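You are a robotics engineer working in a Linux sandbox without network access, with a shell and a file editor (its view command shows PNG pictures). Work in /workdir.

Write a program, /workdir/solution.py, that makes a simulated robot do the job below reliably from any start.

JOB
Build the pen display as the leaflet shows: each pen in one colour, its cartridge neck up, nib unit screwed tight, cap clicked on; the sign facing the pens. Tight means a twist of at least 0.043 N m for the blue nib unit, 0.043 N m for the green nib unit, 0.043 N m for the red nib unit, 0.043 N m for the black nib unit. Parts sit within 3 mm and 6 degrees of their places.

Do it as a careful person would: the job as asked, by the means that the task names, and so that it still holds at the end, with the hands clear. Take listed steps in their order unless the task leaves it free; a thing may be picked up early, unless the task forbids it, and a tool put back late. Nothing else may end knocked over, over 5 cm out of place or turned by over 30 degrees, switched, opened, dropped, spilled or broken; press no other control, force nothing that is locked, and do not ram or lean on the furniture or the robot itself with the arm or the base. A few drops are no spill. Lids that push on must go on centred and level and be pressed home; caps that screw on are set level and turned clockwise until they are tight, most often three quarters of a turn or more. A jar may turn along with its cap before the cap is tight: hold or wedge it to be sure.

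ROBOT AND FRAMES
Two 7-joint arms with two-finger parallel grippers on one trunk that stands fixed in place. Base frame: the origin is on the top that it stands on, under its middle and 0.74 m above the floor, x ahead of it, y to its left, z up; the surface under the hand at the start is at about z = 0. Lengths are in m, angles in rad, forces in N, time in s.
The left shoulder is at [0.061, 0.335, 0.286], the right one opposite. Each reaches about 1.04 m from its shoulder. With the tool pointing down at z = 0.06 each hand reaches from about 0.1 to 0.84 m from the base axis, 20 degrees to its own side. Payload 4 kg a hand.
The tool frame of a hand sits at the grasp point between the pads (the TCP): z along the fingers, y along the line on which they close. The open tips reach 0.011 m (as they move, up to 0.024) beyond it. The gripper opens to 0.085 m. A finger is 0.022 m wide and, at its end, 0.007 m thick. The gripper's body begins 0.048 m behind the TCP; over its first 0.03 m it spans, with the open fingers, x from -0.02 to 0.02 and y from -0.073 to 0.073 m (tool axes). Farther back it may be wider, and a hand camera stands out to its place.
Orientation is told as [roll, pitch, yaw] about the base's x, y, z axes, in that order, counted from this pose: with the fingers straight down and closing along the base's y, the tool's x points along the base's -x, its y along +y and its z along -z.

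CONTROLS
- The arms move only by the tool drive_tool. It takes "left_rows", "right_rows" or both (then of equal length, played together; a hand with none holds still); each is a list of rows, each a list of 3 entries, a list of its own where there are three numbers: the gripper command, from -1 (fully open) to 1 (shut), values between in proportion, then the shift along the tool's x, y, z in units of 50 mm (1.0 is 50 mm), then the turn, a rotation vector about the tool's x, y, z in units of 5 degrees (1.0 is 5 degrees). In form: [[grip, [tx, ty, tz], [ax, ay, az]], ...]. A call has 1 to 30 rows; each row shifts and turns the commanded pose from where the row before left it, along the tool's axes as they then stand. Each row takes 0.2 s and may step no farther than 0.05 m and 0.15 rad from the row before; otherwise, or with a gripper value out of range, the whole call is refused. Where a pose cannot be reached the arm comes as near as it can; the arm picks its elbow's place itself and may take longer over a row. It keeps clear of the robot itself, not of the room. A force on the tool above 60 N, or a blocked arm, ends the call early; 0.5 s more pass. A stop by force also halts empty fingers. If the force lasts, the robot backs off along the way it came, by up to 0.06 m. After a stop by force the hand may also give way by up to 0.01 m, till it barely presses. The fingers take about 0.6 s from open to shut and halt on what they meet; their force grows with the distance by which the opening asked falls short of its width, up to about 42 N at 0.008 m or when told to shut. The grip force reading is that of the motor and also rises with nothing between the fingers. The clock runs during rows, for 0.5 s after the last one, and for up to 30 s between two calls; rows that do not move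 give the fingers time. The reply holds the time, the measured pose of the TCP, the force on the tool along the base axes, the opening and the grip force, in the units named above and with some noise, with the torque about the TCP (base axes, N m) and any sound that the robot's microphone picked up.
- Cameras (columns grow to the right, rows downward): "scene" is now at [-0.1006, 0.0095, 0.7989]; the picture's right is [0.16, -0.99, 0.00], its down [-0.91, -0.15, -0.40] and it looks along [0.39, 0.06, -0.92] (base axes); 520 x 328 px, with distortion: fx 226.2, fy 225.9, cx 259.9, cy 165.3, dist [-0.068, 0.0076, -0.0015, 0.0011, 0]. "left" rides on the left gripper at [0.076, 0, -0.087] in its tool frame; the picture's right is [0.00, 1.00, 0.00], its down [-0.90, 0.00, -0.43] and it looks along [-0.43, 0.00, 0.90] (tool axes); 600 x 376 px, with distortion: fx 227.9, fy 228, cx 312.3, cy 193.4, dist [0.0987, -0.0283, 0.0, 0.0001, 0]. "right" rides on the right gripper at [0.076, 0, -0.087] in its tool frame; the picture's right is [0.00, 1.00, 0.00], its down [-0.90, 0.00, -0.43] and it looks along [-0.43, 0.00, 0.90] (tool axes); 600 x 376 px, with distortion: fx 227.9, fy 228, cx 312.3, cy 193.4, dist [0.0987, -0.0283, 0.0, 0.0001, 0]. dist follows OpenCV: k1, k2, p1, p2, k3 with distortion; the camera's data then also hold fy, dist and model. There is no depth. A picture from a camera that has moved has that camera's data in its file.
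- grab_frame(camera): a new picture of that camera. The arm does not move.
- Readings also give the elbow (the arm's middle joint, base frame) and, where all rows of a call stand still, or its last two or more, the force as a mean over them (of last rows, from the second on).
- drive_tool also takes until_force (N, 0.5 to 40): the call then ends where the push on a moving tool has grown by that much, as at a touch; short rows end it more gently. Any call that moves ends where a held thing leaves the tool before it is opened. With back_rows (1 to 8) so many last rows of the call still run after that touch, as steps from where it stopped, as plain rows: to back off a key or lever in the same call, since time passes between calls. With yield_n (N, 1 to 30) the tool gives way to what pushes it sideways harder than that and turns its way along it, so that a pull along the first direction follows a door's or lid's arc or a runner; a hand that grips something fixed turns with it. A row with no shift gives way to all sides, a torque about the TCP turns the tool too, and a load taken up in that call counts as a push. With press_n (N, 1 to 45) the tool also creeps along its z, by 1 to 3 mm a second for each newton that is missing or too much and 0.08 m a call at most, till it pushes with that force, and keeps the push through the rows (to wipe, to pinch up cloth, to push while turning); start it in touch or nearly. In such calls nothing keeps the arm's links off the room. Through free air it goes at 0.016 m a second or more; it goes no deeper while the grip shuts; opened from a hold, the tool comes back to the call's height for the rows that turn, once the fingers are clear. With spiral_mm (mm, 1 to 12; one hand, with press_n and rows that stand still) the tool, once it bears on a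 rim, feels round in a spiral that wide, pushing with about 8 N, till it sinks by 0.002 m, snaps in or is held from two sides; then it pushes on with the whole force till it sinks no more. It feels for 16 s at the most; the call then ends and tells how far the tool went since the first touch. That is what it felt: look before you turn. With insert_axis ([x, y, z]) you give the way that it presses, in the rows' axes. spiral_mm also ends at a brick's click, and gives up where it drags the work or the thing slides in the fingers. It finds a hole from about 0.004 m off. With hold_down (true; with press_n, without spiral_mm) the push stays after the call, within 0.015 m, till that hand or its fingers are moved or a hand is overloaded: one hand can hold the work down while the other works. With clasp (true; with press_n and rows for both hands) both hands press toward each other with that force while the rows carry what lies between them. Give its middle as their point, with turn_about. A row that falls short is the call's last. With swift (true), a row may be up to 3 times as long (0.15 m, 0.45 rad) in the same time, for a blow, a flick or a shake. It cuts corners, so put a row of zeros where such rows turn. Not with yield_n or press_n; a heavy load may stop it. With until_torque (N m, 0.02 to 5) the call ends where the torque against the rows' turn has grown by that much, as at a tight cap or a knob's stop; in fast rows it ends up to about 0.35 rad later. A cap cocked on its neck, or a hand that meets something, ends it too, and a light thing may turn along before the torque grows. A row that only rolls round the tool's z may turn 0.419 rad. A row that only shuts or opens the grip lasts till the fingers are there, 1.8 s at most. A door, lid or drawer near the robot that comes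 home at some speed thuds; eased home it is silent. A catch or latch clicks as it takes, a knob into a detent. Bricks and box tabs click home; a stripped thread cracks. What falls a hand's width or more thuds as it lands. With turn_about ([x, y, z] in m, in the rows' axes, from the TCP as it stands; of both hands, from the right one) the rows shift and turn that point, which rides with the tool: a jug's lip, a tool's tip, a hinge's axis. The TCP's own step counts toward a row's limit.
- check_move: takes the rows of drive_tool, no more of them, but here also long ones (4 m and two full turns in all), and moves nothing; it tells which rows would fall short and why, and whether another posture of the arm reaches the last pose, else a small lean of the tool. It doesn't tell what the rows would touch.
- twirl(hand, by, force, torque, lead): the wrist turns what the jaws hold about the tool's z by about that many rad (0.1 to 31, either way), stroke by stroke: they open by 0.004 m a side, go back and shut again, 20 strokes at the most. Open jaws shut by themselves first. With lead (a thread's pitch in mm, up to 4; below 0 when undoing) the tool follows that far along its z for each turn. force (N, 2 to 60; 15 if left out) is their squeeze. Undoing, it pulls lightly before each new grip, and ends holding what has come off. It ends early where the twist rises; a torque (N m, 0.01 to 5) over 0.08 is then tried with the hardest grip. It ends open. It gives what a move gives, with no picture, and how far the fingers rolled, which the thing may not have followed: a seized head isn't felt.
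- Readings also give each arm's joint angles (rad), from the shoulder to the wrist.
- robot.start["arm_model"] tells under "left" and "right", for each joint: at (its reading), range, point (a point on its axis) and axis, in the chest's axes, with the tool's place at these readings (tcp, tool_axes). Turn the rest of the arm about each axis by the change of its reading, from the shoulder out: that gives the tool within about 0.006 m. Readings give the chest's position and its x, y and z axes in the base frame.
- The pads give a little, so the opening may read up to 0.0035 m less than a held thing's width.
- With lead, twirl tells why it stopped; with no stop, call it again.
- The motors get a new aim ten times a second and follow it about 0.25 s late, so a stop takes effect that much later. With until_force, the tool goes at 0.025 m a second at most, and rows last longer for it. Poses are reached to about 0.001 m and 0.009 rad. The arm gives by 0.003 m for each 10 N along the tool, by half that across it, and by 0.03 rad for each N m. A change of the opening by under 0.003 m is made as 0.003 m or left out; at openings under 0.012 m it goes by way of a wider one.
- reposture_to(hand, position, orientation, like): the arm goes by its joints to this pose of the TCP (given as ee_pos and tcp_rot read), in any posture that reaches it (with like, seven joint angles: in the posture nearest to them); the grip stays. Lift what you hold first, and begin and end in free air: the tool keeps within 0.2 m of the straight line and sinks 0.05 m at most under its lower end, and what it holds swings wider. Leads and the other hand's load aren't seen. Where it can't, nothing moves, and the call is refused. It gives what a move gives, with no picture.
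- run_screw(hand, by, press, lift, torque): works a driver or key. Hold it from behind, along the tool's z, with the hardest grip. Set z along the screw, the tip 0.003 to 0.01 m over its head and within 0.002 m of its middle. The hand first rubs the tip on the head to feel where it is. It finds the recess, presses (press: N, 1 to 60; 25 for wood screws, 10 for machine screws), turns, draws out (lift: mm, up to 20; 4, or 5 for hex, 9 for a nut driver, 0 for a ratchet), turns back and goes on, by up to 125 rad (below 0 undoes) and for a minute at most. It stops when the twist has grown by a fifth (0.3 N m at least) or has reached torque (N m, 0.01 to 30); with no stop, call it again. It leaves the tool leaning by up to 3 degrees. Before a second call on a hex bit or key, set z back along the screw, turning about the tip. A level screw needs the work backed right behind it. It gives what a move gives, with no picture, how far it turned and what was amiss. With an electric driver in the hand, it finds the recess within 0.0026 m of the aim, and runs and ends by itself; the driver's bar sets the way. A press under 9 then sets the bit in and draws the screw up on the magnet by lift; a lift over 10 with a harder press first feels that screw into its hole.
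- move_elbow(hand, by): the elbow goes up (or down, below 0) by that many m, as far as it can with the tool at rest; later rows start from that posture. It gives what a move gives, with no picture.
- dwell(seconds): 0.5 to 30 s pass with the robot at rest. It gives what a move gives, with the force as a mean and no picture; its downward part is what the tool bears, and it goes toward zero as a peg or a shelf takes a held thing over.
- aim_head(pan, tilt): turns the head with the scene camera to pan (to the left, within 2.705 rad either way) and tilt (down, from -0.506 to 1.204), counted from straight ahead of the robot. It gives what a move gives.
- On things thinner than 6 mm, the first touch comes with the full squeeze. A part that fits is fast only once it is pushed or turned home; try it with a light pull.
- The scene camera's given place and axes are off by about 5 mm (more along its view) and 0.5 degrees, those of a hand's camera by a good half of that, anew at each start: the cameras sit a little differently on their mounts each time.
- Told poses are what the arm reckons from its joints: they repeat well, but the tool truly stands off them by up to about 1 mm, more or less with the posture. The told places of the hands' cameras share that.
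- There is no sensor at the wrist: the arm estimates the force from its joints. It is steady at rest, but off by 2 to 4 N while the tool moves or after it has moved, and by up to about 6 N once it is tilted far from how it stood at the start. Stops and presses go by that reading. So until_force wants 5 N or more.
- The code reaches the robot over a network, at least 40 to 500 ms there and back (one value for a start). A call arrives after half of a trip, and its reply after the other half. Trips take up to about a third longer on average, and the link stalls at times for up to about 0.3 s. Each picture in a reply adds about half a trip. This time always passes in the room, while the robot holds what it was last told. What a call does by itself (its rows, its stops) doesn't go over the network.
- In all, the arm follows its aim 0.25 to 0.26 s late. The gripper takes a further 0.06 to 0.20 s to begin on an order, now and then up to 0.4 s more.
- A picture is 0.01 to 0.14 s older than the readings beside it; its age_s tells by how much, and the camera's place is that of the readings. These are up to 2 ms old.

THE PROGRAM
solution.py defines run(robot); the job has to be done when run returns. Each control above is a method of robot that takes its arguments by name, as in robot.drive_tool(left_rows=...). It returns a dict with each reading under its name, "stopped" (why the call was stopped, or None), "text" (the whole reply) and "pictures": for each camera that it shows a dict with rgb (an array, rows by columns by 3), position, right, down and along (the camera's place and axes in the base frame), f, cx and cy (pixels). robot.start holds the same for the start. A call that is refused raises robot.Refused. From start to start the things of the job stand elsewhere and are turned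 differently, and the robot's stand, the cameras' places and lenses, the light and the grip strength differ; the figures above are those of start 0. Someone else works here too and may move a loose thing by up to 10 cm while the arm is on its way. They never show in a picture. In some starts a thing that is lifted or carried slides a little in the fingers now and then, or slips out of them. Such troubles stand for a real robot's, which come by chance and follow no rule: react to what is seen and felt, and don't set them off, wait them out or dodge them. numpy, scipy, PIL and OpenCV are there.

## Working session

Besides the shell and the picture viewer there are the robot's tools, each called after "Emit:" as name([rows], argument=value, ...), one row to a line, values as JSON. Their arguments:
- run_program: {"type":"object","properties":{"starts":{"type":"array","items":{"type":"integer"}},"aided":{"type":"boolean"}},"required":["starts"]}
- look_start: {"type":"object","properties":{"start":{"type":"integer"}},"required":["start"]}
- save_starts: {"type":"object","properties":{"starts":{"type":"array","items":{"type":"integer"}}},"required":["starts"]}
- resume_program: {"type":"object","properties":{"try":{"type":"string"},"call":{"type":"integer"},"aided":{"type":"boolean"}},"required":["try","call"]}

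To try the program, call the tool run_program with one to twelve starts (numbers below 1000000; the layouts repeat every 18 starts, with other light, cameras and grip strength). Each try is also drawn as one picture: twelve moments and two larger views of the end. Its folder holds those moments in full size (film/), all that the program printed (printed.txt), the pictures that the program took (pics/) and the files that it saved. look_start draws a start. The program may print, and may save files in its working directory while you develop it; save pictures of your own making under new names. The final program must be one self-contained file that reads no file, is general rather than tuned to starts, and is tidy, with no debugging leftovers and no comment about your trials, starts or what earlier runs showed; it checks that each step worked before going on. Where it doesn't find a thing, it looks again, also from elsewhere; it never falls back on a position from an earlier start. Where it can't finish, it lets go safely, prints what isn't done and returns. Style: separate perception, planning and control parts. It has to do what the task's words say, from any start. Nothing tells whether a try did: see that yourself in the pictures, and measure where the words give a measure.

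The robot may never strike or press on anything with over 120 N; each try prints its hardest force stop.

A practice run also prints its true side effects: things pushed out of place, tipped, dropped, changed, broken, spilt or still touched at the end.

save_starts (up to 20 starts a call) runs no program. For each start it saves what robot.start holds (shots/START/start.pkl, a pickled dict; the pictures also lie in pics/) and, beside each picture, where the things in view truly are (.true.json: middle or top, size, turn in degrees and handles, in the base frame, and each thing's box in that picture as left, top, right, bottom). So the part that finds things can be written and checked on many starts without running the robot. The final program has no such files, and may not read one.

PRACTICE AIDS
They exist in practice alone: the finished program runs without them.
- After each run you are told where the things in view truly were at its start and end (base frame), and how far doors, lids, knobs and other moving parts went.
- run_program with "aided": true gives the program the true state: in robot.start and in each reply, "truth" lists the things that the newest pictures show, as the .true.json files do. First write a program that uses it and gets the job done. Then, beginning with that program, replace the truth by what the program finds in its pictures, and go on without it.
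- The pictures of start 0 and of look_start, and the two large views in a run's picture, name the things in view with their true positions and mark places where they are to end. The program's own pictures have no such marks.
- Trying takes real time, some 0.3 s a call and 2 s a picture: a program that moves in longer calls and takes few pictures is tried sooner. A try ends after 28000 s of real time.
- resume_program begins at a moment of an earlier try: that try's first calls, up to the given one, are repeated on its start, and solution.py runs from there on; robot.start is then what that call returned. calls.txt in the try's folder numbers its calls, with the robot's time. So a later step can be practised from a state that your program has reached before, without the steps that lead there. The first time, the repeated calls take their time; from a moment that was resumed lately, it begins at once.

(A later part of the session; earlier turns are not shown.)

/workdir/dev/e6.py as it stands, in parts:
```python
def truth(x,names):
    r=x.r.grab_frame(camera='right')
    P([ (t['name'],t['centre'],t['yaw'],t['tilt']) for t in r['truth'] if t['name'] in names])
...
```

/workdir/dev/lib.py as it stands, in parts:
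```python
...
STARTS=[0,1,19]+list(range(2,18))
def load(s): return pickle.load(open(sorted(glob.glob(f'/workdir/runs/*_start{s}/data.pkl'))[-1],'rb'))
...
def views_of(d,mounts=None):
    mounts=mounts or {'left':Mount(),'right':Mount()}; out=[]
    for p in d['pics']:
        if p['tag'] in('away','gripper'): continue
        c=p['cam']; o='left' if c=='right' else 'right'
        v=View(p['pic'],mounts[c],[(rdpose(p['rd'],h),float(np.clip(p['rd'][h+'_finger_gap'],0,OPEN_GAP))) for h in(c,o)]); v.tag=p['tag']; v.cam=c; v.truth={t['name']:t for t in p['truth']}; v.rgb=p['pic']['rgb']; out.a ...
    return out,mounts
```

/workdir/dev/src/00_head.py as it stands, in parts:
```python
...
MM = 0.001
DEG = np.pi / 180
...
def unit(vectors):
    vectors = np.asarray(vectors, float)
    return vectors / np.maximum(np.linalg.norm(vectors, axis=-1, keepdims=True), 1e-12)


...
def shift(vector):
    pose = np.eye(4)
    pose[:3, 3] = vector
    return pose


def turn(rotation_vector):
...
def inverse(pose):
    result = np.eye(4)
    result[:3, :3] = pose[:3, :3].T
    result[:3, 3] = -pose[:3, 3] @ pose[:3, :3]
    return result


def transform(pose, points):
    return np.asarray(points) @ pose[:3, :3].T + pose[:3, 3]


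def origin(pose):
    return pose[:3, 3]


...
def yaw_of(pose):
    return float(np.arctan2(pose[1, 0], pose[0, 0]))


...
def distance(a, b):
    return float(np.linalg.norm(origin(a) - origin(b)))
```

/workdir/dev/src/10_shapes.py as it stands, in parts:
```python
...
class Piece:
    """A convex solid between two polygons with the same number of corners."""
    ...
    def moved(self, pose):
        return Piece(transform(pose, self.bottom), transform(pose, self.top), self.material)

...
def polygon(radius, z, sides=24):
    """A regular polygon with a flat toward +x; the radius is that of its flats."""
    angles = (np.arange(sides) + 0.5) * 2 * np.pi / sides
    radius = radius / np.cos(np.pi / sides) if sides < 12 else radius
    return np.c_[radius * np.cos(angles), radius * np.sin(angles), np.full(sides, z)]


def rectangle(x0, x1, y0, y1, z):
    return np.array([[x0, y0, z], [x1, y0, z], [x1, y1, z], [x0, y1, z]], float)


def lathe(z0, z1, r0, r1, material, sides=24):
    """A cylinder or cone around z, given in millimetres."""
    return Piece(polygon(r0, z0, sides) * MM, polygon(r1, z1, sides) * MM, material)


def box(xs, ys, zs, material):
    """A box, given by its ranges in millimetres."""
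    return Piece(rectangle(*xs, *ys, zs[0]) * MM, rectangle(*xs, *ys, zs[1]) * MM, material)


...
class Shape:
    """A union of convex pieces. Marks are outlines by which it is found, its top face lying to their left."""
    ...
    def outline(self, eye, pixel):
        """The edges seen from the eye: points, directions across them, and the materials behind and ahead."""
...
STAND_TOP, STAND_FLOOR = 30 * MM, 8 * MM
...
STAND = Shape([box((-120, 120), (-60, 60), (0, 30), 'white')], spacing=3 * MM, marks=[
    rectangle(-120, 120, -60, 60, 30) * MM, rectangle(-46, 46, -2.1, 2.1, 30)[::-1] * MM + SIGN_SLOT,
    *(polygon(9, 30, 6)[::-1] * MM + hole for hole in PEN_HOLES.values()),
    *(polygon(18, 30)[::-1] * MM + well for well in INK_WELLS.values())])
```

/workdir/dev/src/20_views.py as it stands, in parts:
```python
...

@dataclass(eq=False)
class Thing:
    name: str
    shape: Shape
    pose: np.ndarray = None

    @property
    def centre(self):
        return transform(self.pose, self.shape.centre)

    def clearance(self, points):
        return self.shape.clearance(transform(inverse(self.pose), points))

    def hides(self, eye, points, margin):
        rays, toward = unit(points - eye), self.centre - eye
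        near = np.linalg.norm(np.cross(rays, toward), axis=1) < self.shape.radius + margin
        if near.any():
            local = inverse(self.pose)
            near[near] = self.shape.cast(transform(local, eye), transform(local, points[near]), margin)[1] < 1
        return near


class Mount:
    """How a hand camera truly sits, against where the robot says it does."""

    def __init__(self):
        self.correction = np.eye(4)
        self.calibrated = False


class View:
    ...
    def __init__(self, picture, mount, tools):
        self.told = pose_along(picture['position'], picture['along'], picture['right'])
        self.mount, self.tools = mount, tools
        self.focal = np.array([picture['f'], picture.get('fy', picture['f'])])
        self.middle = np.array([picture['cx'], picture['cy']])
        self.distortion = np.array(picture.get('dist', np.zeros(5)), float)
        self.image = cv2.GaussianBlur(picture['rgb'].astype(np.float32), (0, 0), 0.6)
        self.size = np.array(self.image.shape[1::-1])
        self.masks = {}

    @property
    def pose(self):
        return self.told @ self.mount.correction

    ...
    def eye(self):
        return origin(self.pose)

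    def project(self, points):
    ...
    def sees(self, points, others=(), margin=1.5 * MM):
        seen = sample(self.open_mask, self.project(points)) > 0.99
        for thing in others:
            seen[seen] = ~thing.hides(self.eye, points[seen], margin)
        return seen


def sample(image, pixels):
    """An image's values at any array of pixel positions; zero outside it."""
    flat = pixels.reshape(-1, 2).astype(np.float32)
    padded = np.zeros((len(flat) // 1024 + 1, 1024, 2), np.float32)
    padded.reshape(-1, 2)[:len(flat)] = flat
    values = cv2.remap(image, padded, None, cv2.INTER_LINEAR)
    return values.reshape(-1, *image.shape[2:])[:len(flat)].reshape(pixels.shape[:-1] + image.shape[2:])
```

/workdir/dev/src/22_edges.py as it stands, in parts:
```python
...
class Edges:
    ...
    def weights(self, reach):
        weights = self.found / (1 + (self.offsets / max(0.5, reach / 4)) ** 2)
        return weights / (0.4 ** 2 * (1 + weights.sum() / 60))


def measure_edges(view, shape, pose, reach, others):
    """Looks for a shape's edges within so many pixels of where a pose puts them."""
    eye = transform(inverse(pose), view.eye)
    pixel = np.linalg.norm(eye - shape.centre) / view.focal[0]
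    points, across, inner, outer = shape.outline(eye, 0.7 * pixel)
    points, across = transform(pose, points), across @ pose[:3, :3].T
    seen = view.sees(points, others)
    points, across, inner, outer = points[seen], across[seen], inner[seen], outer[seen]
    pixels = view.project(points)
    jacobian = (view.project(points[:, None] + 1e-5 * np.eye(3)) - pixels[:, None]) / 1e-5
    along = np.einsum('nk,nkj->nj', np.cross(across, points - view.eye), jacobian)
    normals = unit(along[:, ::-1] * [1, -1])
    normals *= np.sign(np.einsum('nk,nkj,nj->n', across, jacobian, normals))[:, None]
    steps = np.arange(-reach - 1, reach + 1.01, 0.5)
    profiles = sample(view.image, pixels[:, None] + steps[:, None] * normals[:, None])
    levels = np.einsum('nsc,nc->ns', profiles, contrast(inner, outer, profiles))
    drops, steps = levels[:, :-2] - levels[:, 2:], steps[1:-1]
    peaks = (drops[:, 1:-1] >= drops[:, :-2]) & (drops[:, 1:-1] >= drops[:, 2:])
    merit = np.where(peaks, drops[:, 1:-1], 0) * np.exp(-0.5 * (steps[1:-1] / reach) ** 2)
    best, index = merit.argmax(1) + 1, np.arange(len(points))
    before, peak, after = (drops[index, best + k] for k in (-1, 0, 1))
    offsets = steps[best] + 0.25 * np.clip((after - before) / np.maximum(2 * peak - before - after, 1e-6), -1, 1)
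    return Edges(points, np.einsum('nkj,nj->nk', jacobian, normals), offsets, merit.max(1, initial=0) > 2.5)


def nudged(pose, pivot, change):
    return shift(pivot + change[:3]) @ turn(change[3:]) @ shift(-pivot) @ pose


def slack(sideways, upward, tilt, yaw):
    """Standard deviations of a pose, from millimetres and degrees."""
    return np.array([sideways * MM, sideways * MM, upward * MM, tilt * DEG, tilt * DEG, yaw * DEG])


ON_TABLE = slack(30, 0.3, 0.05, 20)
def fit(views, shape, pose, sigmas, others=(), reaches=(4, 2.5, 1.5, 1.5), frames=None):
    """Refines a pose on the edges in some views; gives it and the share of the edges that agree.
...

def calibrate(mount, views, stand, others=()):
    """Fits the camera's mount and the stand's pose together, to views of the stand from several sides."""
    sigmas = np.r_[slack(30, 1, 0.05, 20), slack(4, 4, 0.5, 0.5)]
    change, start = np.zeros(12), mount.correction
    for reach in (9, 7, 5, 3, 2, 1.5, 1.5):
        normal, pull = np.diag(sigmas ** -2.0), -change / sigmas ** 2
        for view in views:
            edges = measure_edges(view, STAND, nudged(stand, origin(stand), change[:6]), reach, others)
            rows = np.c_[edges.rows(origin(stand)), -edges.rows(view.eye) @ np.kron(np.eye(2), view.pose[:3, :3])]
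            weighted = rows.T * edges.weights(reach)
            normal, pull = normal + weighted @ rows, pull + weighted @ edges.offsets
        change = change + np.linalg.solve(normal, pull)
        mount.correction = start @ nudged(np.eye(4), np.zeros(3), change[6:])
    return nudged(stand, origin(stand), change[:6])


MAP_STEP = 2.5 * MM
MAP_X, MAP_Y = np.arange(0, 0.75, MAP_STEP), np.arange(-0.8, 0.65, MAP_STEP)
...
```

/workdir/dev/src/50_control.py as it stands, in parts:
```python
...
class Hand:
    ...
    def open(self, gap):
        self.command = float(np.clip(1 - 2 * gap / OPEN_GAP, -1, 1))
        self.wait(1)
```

View /workdir/pics/a.png

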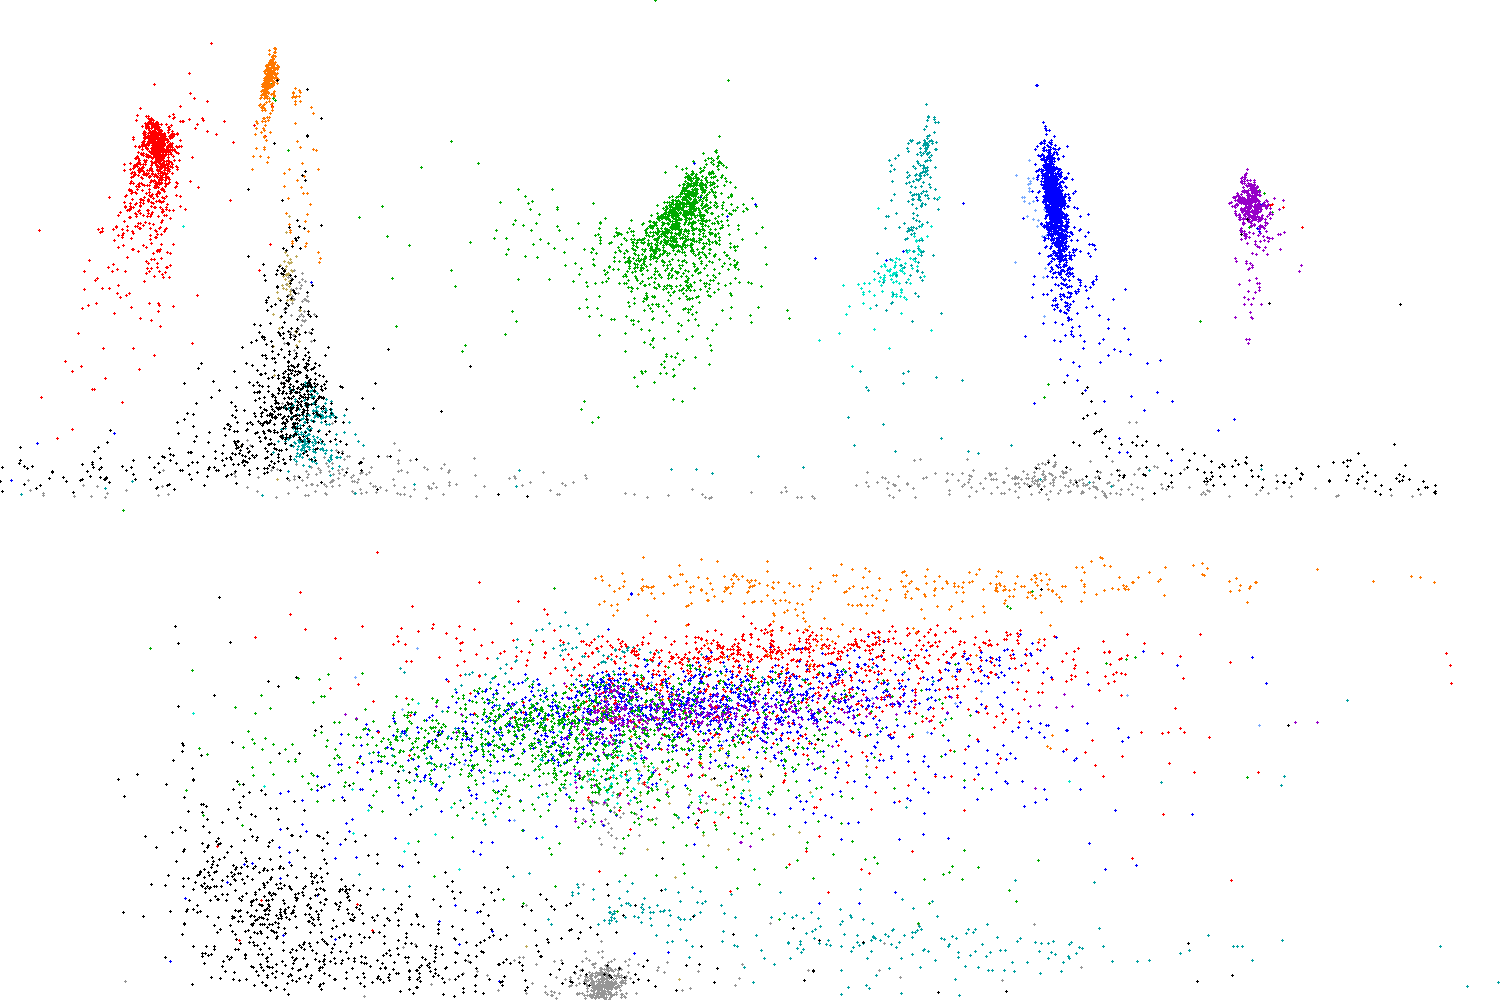

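```bash
cd /workdir; python - <<'EOF'
s=open('dev/src/10_shapes.py').read()
s+='''
BOARD_TOP, RACK_TOP, RACK_FLOOR = 12 * MM, 24 * MM, 6 * MM
ROWS = [[np.array([x, y, 0]) * MM for x in (-75, -25, 25, 75)] for y in (0, -52)]
RACK_SLOT = np.array([0, 58, 0]) * MM
RACK = Shape([box((-105, 105), (-80, 80), (0, 24), 'wood')], [rectangle(-105, 105, -80, 80, 24) * MM], 4 * MM)
BOARD = Shape([box((-105, 105), (-80, 80), (0, 12), 'wood')]
              + [lathe(12, 24, 5.2, 5.2, 'wood', 12).moved(shift(place)) for row in ROWS for place in row],
              [rectangle(-105, 105, -80, 80, 12) * MM], 4 * MM)
TRAY = Shape([Piece(rectangle(-143, 143, -108, 108, 0) * MM, rectangle(-150, 150, -115, 115, 40) * MM, 'grey'),
              Piece(rectangle(-135, 135, -100, 100, 40) * MM, rectangle(-80, 80, -45, 45, 115) * MM, 'grey')],
             [rectangle(-150, 150, -115, 115, 40) * MM, rectangle(-140, 140, -105, 105, 40)[::-1] * MM], 5 * MM)
LEANING = shift([0, -0.0965, 0.003]) @ turn(X * 54 * DEG)
LEAFLET = Shape([box((-210, 210), (0, 325), (-4, 0), 'white').moved(LEANING)], spacing=5 * MM, marks=[
    transform(LEANING, rectangle(-210, 210, 0, 325, 0) * MM),
    transform(LEANING, rectangle(31, 177, 12, 77, 0)[::-1] * MM)])
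SIGN = Shape([box((-45, 45), (-1.5, 1.5), (0, 110), 'teal')])
MAST = Shape([Piece(polygon(60, 0, 12) * MM, polygon(40, 800, 12) * MM - 0.1 * X, 'black')])


@dataclass(frozen=True)
class Kind:
    """A kind of round part. Its origin is the middle of its lower end; lengths in the profile are millimetres."""
    name: str
    profile: tuple      # sections from below: (from, to, lower radius, upper radius, material or None for its colour)
    seat: float         # the height of its lower end in the finished display
    entry: float        # the height at which its lower end meets what takes it
    top_grip: float     # how far above its lower end the fingertips are when it is held from above
    side_grips: tuple   # where it may be pinched from the side, so that a second hand can take it from above

    @property
    def length(self):
        return self.profile[-1][1] * MM

    def radius(self, height):
        heights = np.ravel([(low, high - 1e-6) for low, high, *_ in self.profile]) * MM
        return np.interp(height, heights, np.ravel([section[2:4] for section in self.profile]) * MM)

    @functools.cache
    def shape(self, colour):
        return Shape([lathe(*size, material or colour, 6 if self is BARREL and not material else 24)
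                      for *size, material in self.profile])


BARREL = Kind('barrel', ((0, 78, 8.5, 8.5, None), (78, 86, 6, 6, 'gold')),
              STAND_FLOOR, STAND_TOP, 56 * MM, (30 * MM, 40 * MM, 20 * MM, 10 * MM))
CARTRIDGE = Kind('cartridge', ((0, 65, 3.4, 3.4, None), (65, 73, 3.2, 3.2, 'white')),
                 34.5 * MM, 94 * MM, 58 * MM, (30 * MM, 40 * MM, 20 * MM, 10 * MM))
NIB = Kind('nib unit', ((0, 3, 8.6, 8.6, 'gold'), (3, 14, 8.5, 8.5, None), (14, 24, 6.2, 6.2, None),
                        (24, 32, 6.2, 5.2, None), (32, 51, 3.6, 1, 'gold')),
           86.5 * MM, 94 * MM, 18 * MM, (4.5 * MM, 2 * MM, -1 * MM))
CAP = Kind('cap', ((0, 3, 8.7, 8.7, None), (3, 7, 9, 9, 'gold'), (7, 44, 8.8, 8.7, None), (44, 47, 8.7, 6.5, None)),
           100 * MM, 138 * MM, 25 * MM, (9 * MM, 5 * MM, 1 * MM, 13 * MM))
BOTTLE = Kind('ink bottle', ((0, 13.5, 17, 17, None), (13.5, 30, 17.2, 17.2, 'white'), (30, 34, 17, 17, None),
                             (34, 42, 17, 12, None), (42, 58.5, 13, 13, None)),
              STAND_FLOOR, STAND_TOP, 42 * MM, (20 * MM, 26 * MM, 13 * MM))
'''
open('dev/src/10_shapes.py','w').write(s)

s=open('dev/src/20_views.py').read()
s=s.replace("""    pose: np.ndarray = None

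""","""    pose: np.ndarray = None
    kind: Kind = None
    colour: str = None

""",1)
s=s.replace("""        self.image = cv2.GaussianBlur(picture['rgb'].astype(np.float32), (0, 0), 0.6)
        self.size = np.array(self.image.shape[1::-1])
        self.masks = {}
""","""        self.image = balanced(cv2.GaussianBlur(picture['rgb'].astype(np.float32), (0, 0), 0.6))
        self.masks, self.maps = {}, {}
""")
s=s.replace("""        return seen


def sample""","""        return seen

    def likeness(self, material):
        \"\"\"For each pixel, from 0 to 1, how much it looks like a material.\"\"\"
        if material not in self.maps:
            self.maps[material] = likeness(self.image, material)
        return self.maps[material]


def sample""")
s=s.replace("class Mount:",'''COLOURS = {'blue': (57, 80, 142), 'green': (54, 116, 64), 'red': (161, 50, 53), 'purple': (107, 60, 145),
           'orange': (187, 101, 30), 'gold': (170, 125, 45), 'teal': (40, 105, 115), 'wood': (213, 168, 121),
           'black': (55, 52, 50), 'white': (210, 205, 195), 'grey': (150, 150, 150)}
HUES = {'blue': (224, 18, 0.3), 'green': (125, 38, 0.27), 'red': (-2, 16, 0.38), 'purple': (273, 20, 0.3),
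        'orange': (28, 12, 0.63), 'gold': (38, 22, 0.4), 'teal': (188, 18, 0.3)}    # hue, its spread, least saturation


def balanced(image):
    """The image with its colour cast taken out and its grey surfaces, mostly the table, brought to one level."""
    pixels = image[::4, ::4].reshape(-1, 3)
    top = pixels.max(1)
    grey = pixels[(pixels.min(1) > 0.67 * top) & (top > 0.6 * np.median(top)) & (top < 250)]
    if len(grey) < 100:
        return image
    return image * np.float32(140 / np.median(grey.mean(1)) / np.median(grey / grey.mean(1, keepdims=True), axis=0))


def ramp(values, middle, width):
    return np.clip((values - middle) / width + 0.5, 0, 1)


def likeness(image, material):
    hue, saturation, value = cv2.split(cv2.cvtColor(image, cv2.COLOR_RGB2HSV))
    if material == 'black':
        around = np.minimum(cv2.morphologyEx(value, cv2.MORPH_CLOSE, np.ones((35, 35))), 190)
        return ramp(-value / (around + 1), -0.66, 0.3) * ramp(-saturation, -0.38, 0.16)
    if material == 'white':
        return ramp(-saturation, -0.28, 0.2) * ramp(value, 85, 40)
    middle, spread, least = HUES[material]
    return ramp(-np.abs((hue - middle + 180) % 360 - 180), -spread, spread / 2) * ramp(saturation, least, 0.2)


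class Mount:''')
open('dev/src/20_views.py','w').write(s)

s=open('dev/src/22_edges.py').read()
i=s.index("@dataclass")
s='''

def contrast(inner, outer, beyond):
    """For each edge, a mix of red, green and blue that is high on its inner side and blind to shadows outside."""
    inside = unit(np.reshape([COLOURS[name] for name in inner], (-1, 3)))
    outside = unit(np.reshape([COLOURS.get(name, seen) for name, seen in zip(outer, beyond)], (-1, 3)))
    outside[inner == 'wood'] = unit(COLOURS['grey'])
    lighter = np.isin(inner, ('white', 'grey')) * (outer == '') + 1.0 * (outer == 'black') - 1.0 * (inner == 'black')
    return unit(inside - outside * np.sum(inside * outside, axis=1, keepdims=True) + lighter[:, None] * 0.4)


'''+s[i:]
s=s.replace("contrast(inner, outer, profiles))","contrast(inner, outer, profiles[:, -1]))").replace("merit.max(1, initial=0) > 2.5","merit.max(1, initial=0) > 3")
i=s.index("def calibrate"); j=s.index("MAP_STEP =")
s=s[:i]+'''def calibrate(mount, views, stands):
    """Fits the camera's mount and the stand's pose together, given the stand's pose as each view has it."""
    sigmas = np.r_[slack(30, 0.5, 0.05, 20), slack(4, 4, 0.5, 0.5)]
    measured = [measure_edges(view, STAND, stand, 1.5, ()) for view, stand in zip(views, stands)]
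    in_camera = [inverse(view.pose) @ stand for view, stand in zip(views, stands)]
    start, first = mount.correction, shift(origin(stands[0]) * [1, 1, 0]) @ turn(Z * yaw_of(stands[0]))
    change = np.zeros(12)
    for _ in range(4):
        normal, pull = np.diag(sigmas ** -2.0), -change / sigmas ** 2
        joint = nudged(first, origin(first), change[:6])
        for view, edges, stand, relative in zip(views, measured, stands, in_camera):
            as_seen = transform(stand @ inverse(relative) @ inverse(view.pose) @ joint @ inverse(stand), edges.points)
            rows = np.c_[edges.rows(origin(first)), -edges.rows(view.eye) @ np.kron(np.eye(2), view.pose[:3, :3])]
            weighted = rows.T * edges.weights(1.5)
            normal = normal + weighted @ rows
            pull = pull + weighted @ (edges.offsets + np.sum(edges.slopes * (edges.points - as_seen), axis=1))
        change = change + np.linalg.solve(normal, pull)
        mount.correction = start @ nudged(np.eye(4), np.zeros(3), change[6:])
    return nudged(first, origin(first), change[:6])


MAP_STEP = 3 * MM
MAP_X, MAP_Y = np.arange(0, 0.78, MAP_STEP), np.arange(-0.81, 0.66, MAP_STEP)


def map_points(height):
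    x, y = np.meshgrid(MAP_X, MAP_Y, indexing='ij')
    return np.stack([x, y, np.full_like(x, height)], axis=-1)


def edge_map(views, height, mix):
    """The mean direction of the steps in brightness or colour on a level plane, as a vector for each map cell."""
    points = map_points(height)
    total, count = np.zeros(points.shape[:2] + (2,), np.float32), np.zeros(points.shape[:2], np.float32)
    for view in views:
        pixels = view.project(points)
        seen = cv2.erode(sample(view.open_mask, pixels), np.ones((3, 3)))
        level = cv2.GaussianBlur(sample(view.image, pixels) @ np.float32(mix), (0, 0), 0.7)
        slope = np.stack(np.gradient(level), axis=-1)
        total += slope / np.hypot(np.linalg.norm(slope, axis=-1), 7)[..., None] * seen[..., None]
        count += seen
    return cv2.GaussianBlur(total / (count[..., None] + 0.5), (0, 0), 0.8)


def match_marks(views, shape, yaws, count=3):
    """The poses on the table at which a shape's level marks best match the pictures, with scores, the best first."""
    points, along = shape.edges[:2]
    level = (np.abs(along[:, 2]) < 0.01) & (points[:, 2] < 0.1)
    points, inward = points[level], np.cross(Z, along[level])
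    heights, layers = np.unique(points[:, 2].round(4), return_inverse=True)
    mix = contrast(shape.materials[:1], shape.materials[-1:], [COLOURS['grey']])[0]
    maps = np.concatenate([edge_map(views, height, mix) for height in heights], axis=-1)
    half = int(np.linalg.norm(points[:, :2], axis=1).max() / MAP_STEP) + 1
    maps = np.pad(maps, ((half, half), (half, half), (0, 0))).transpose(2, 0, 1).copy()
    best, best_yaw = np.full((len(MAP_X), len(MAP_Y)), -np.inf), np.zeros((len(MAP_X), len(MAP_Y)))
    for yaw in yaws:
        cells = np.round(transform(turn(Z * yaw), points) / MAP_STEP).astype(int) + half
        score = np.zeros(best.shape, np.float32)
        for (i, j, _), layer, direction in zip(cells, layers, transform(turn(Z * yaw), inward) / len(points)):
            for k in (0, 1):
                score = cv2.scaleAdd(maps[2 * layer + k, i:i + len(MAP_X), j:j + len(MAP_Y)], direction[k], score)
        best_yaw[score > best] = yaw
        best = np.maximum(best, score)
    peaks = sorted(map(tuple, np.argwhere(best == ndimage.maximum_filter(best, 25))), key=lambda cell: -best[cell])
    return [(shift([MAP_X[i], MAP_Y[j], 0]) @ turn(Z * best_yaw[i, j]), float(best[i, j])) for i, j in peaks[:count]]
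'''
open('dev/src/22_edges.py','w').write(s)
EOF
cat >> dev/lib.py <<'EOF'
def calibrated(s,M=[]):
    if not M: M.append(pickle.load(open('/workdir/dev/mounts.pkl','rb')))
    d=load(s); V,m=views_of(d)
    for c in m: m[c].correction=M[0][s][c]; m[c].calibrated=True
    return d,V
def err(p,t,sym=360): return np.r_[(origin(p)[:2]-t['centre'][:2])*1000,(yaw_of(p)/DEG-t['yaw']+sym/2)%sym-sym/2]
def draw(v,items,sc=2,box=None):
    im=cv2.resize(v.rgb,None,fx=sc,fy=sc,interpolation=cv2.INTER_CUBIC)
    for sh,T in items:
        P=sh.outline(transform(inverse(T),v.eye),.0006)[0]
        for x,y in (v.project(transform(T,P))+.5)*sc-.5:
            if 0<=x<im.shape[1]-1 and 0<=y<im.shape[0]-1: im[round(y),round(x)]=(0,255,255)
    return im
EOF
cat > /tmp/a.py <<'EOF'
exec(open('/workdir/dev/lib.py').read())
M={}
for s in STARTS:
    d=load(s); V,mounts=views_of(d); out=f'{s:2d}'
    for c in('left','right'):
        sv=[v for v in V if v.cam==c and v.tag=='survey']; st=[v for v in V if v.cam==c and v.tag=='stand']
        t=st[-1].truth['pen stand']; p0=shift([*t['centre'][:2],0])@turn(Z*t['yaw']*DEG)@shift([.002,.002,0])
        own=[fit([v],STAND,p0,slack(8,6,.4,3),reaches=(10,8,6,4,2.5,1.5,1.5)) for v in st]
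        p=calibrate(mounts[c],st,[o[0] for o in own]); mounts[c].calibrated=True
        q=[fit([v],STAND,p,ON_TABLE) for v in st]; m=mounts[c].correction
        out+=f" | {min(o[1] for o in own):.2f} {err(p,t)} z{p[2,3]*1000:.1f} mz {m[2,3]*1000:.1f} sp {max(distance(x[0],p) for x in q)*1000:.2f}"
    print(out)
    M[s]={c:mounts[c].correction for c in mounts}
pickle.dump(M,open('/workdir/dev/mounts.pkl','wb'))
for s in STARTS:
    d,V=calibrated(s); sv=[v for v in V if v.tag=='survey']; out=f'{s:2d}'
    for n,sh,yaws,sym in(('barrel rack',RACK,np.arange(0,180,3),180),('peg board',BOARD,np.arange(0,180,3),180),('returns basket',TRAY,np.arange(0,180,3),180),('pen leaflet',LEAFLET,np.arange(-130,-50,2),360)):
        t0=time.time(); r=match_marks(sv,sh,yaws*DEG,2); p,q=fit(sv,sh,r[0][0],ON_TABLE); q2=fit(sv,sh,r[1][0],ON_TABLE)[1]
        out+=f" | {r[0][1]:.2f}/{r[1][1]:.2f} q{q:.2f}/{q2:.2f} {np.round(err(p,d['truth'][n],sym),0)}"
    print(out,round(time.time()-t0,1))
EOF
python /tmp/a.py
```

```text
 0 | 0.98 [-0.19  0.6  -0.08] z0.5 mz -1.3 sp 0.17 | 1.00 [-0.38 -1.04 -0.44] z0.7 mz 4.0 sp 0.17
 1 | 0.99 [ 0.34 -0.5  -0.33] z0.0 mz -1.9 sp 0.24 | 0.99 [ 0.31 -0.22 -0.34] z-0.3 mz 0.8 sp 0.15
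19 | 1.00 [ 0.86 -0.58 -0.22] z0.4 mz 0.3 sp 0.27 | 1.00 [-0.14  0.11 -0.66] z-0.2 mz -3.5 sp 0.20
 2 | 0.96 [ 0.24 -0.07  0.28] z-0.2 mz 2.0 sp 0.17 | 0.98 [-0.2  -0.41  0.17] z-0.2 mz 1.8 sp 0.07
 3 | 1.00 [-0.42  0.16 -0.01] z-0.2 mz 0.1 sp 0.25 | 1.00 [-0.27  1.4   0.35] z-0.0 mz 1.2 sp 0.17
 4 | 1.00 [ 0.24  0.72 -0.6 ] z0.6 mz -7.1 sp 0.22 | 1.00 [ 0.03  1.55 -0.09] z-0.0 mz 5.4 sp 0.15
 5 | 1.00 [0.2  0.35 0.57] z-0.2 mz 1.0 sp 0.09 | 0.99 [-0.45 -0.24  0.51] z0.4 mz -1.9 sp 0.23
 6 | 0.91 [-0.21 -0.12 -0.1 ] z0.6 mz 1.7 sp 0.22 | 0.95 [-0.45  0.42  0.15] z0.5 mz -0.7 sp 0.28
 7 | 0.90 [ 0.18 -0.49  0.21] z-0.3 mz -0.1 sp 0.31 | 0.95 [ 0.74 -1.4  -0.07] z-0.0 mz -2.0 sp 0.40
 8 | 0.90 [-0.14 -1.08  0.18] z-0.1 mz -5.8 sp 0.38 | 0.85 [ 0.53 -1.22  0.07] z0.2 mz 10.9 sp 0.31
 9 | 1.00 [ 0.01 -0.19  0.17] z0.2 mz -2.3 sp 0.14 | 0.97 [0.78 0.14 0.35] z-0.7 mz 3.3 sp 0.36
10 | 1.00 [ 0.4   0.35 -0.37] z0.2 mz 3.3 sp 0.14 | 0.99 [-0.25 -0.25 -0.04] z0.3 mz -1.1 sp 0.25
11 | 1.00 [-1.37  0.81 -0.08] z0.9 mz 3.2 sp 0.29 | 1.00 [-1.25 -0.42  0.01] z-0.2 mz 0.5 sp 0.19
12 | 0.98 [-1.14  0.98  0.48] z2.2 mz 2.4 sp 0.21 | 0.99 [-0.53 -0.46  0.41] z0.2 mz 2.6 sp 0.19
13 | 0.94 [-0.3   1.01  0.29] z0.1 mz 5.2 sp 0.26 | 0.97 [-1.25 -0.29  0.35] z-0.1 mz -3.7 sp 0.06
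14 | 0.88 [-0.23  0.49  0.05] z0.5 mz 2.0 sp 0.26 | 0.94 [-0.85  0.33  0.45] z-0.6 mz 5.1 sp 0.27
15 | 1.00 [0.38 0.22 0.09] z0.9 mz 0.3 sp 0.18 | 0.99 [0.84 1.06 0.15] z-1.0 mz 5.4 sp 0.21
16 | 0.97 [-0.4  -0.11  0.56] z-0.2 mz -1.9 sp 0.29 | 0.97 [-0.44 -0.4   0.4 ] z-0.1 mz 0.2 sp 0.22
17 | 0.97 [ 0.03 -1.02 -0.44] z-0.5 mz 2.9 sp 0.16 | 0.96 [ 0.21  0.48 -0.33] z-0.1 mz -1.7 sp 0.22
 0 | 0.73/0.53 q0.79/0.34 [-0.  0.  0.] | 0.72/0.53 q0.74/0.41 [-1. -0. -0.] | 0.28/0.24 q0.41/0.27 [-7.  4. -0.] | 0.71/0.40 q0.58/0.26 [-1.  2. -0.] 0.8
 1 | 0.67/0.41 q0.88/0.31 [ 1. -0. -0.] | 0.63/0.47 q0.71/0.33 [-0. -0. -0.] | 0.28/0.25 q0.39/0.29 [29. 41. 90.] | 0.73/0.29 q0.69/0.50 [-1. -1. -0.] 0.7
19 | 0.66/0.41 q0.81/0.38 [ 1. -0.  0.] | 0.61/0.49 q0.64/0.28 [ 1.  0. -0.] | 0.27/0.22 q0.40/0.36 [29. 39. 90.] | 0.75/0.30 q0.62/0.16 [ 1.  0. -0.] 0.9
 2 | 0.68/0.46 q0.47/0.27 [-1. -0. -0.] | 0.62/0.55 q0.49/0.27 [ 3. -0. -0.] | 0.26/0.21 q0.47/0.23 [-5.  8.  0.] | 0.62/0.28 q0.35/0.27 [2. 4. 0.] 0.8
 3 | 0.72/0.50 q0.81/0.40 [-1.  1.  0.] | 0.61/0.52 q0.76/0.33 [0. 1. 0.] | 0.20/0.15 q0.53/0.19 [-6.  6. -0.] | 0.74/0.31 q0.65/0.27 [-0.  1.  0.] 0.9
 4 | 0.68/0.44 q0.69/0.28 [-1.  0. -0.] | 0.59/0.50 q0.67/0.30 [1. 1. 0.] | 0.17/0.15 q0.35/0.14 [-6.  7.  0.] | 0.66/0.33 q0.59/0.27 [ 0. -6. -0.] 0.8
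 5 | 0.72/0.54 q0.67/0.33 [-0.  0. -0.] | 0.71/0.55 q0.80/0.38 [-0. -0. -0.] | 0.25/0.22 q0.49/0.28 [-7.  6. -0.] | 0.71/0.35 q0.62/0.25 [ 0.  3. -0.] 0.8
 6 | 0.71/0.53 q0.79/0.42 [-0. -0. -0.] | 0.69/0.54 q0.83/0.36 [-1.  1.  0.] | 0.23/0.21 q0.45/0.25 [-7.  4. -0.] | 0.79/0.35 q0.65/0.22 [-0. -2. -0.] 0.8
 7 | 0.69/0.40 q0.61/0.27 [ 1. -0.  0.] | 0.55/0.54 q0.55/0.31 [ 1.  1. -0.] | 0.16/0.16 q0.26/0.40 [-227.  -27.   -0.] | 0.74/0.34 q0.65/0.32 [ 1. -2.  0.] 0.8
 8 | 0.63/0.53 q0.52/0.32 [-2. -1.  0.] | 0.75/0.51 q0.57/0.32 [3. 0. 0.] | 0.29/0.21 q0.53/0.26 [-4.  7.  0.] | 0.73/0.28 q0.42/0.23 [1. 2. 1.] 0.8
 9 | 0.67/0.43 q0.81/0.33 [ 0. -1. -0.] | 0.61/0.49 q0.66/0.46 [ 0. -0.  0.] | 0.27/0.27 q0.42/0.41 [-6.  4. -0.] | 0.78/0.30 q0.64/0.50 [-0. -1.  0.] 0.9
10 | 0.71/0.54 q0.72/0.29 [-1. -0. -0.] | 0.73/0.55 q0.84/0.40 [0. 0. 1.] | 0.23/0.20 q0.45/0.25 [-5.  6. -0.] | 0.72/0.36 q0.60/0.28 [-1.  1. -0.] 0.8
11 | 0.71/0.48 q0.75/0.37 [-2. -0.  0.] | 0.66/0.54 q0.86/0.46 [-1.  0.  0.] | 0.23/0.20 q0.51/0.31 [-8.  4. -0.] | 0.70/0.41 q0.71/0.38 [-1.  0. -0.] 0.8
12 | 0.66/0.51 q0.64/0.46 [-2.  0.  0.] | 0.68/0.47 q0.74/0.38 [-0. -1.  0.] | 0.24/0.22 q0.43/0.22 [-7.  4. -0.] | 0.73/0.31 q0.60/0.21 [-1.  0.  0.] 0.9
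13 | 0.70/0.50 q0.82/0.38 [-1. -0. -0.] | 0.65/0.53 q0.79/0.41 [-1. -0.  0.] | 0.25/0.18 q0.49/0.31 [-8.  4.  0.] | 0.64/0.38 q0.60/0.24 [-2. -1.  0.] 0.8
14 | 0.69/0.46 q0.60/0.26 [-2.  0. -0.] | 0.63/0.55 q0.71/0.30 [0. 0. 0.] | 0.20/0.18 q0.48/0.19 [-6.  6. -0.] | 0.77/0.37 q0.55/0.20 [-0.  2. -0.] 0.9
15 | 0.70/0.45 q0.75/0.23 [ 1.  1. -0.] | 0.70/0.51 q0.74/0.37 [0. 1. 0.] | 0.29/0.21 q0.38/0.22 [-6.  5. -0.] | 0.67/0.37 q0.60/0.27 [ 1.  3. -1.] 0.8
16 | 0.71/0.46 q0.68/0.31 [ 0. -0.  0.] | 0.62/0.57 q0.77/0.43 [ 1. -0. -0.] | 0.22/0.21 q0.44/0.25 [-4.  4. -0.] | 0.71/0.27 q0.64/0.32 [ 2. -1. -0.] 0.8
17 | 0.69/0.41 q0.64/0.28 [-0. -1.  0.] | 0.55/0.54 q0.43/0.59 [ -0. 530.  -0.] | 0.21/0.20 q0.48/0.27 [-7.  5. -0.] | 0.77/0.44 q0.63/0.37 [-1.  2. -0.] 0.8
```

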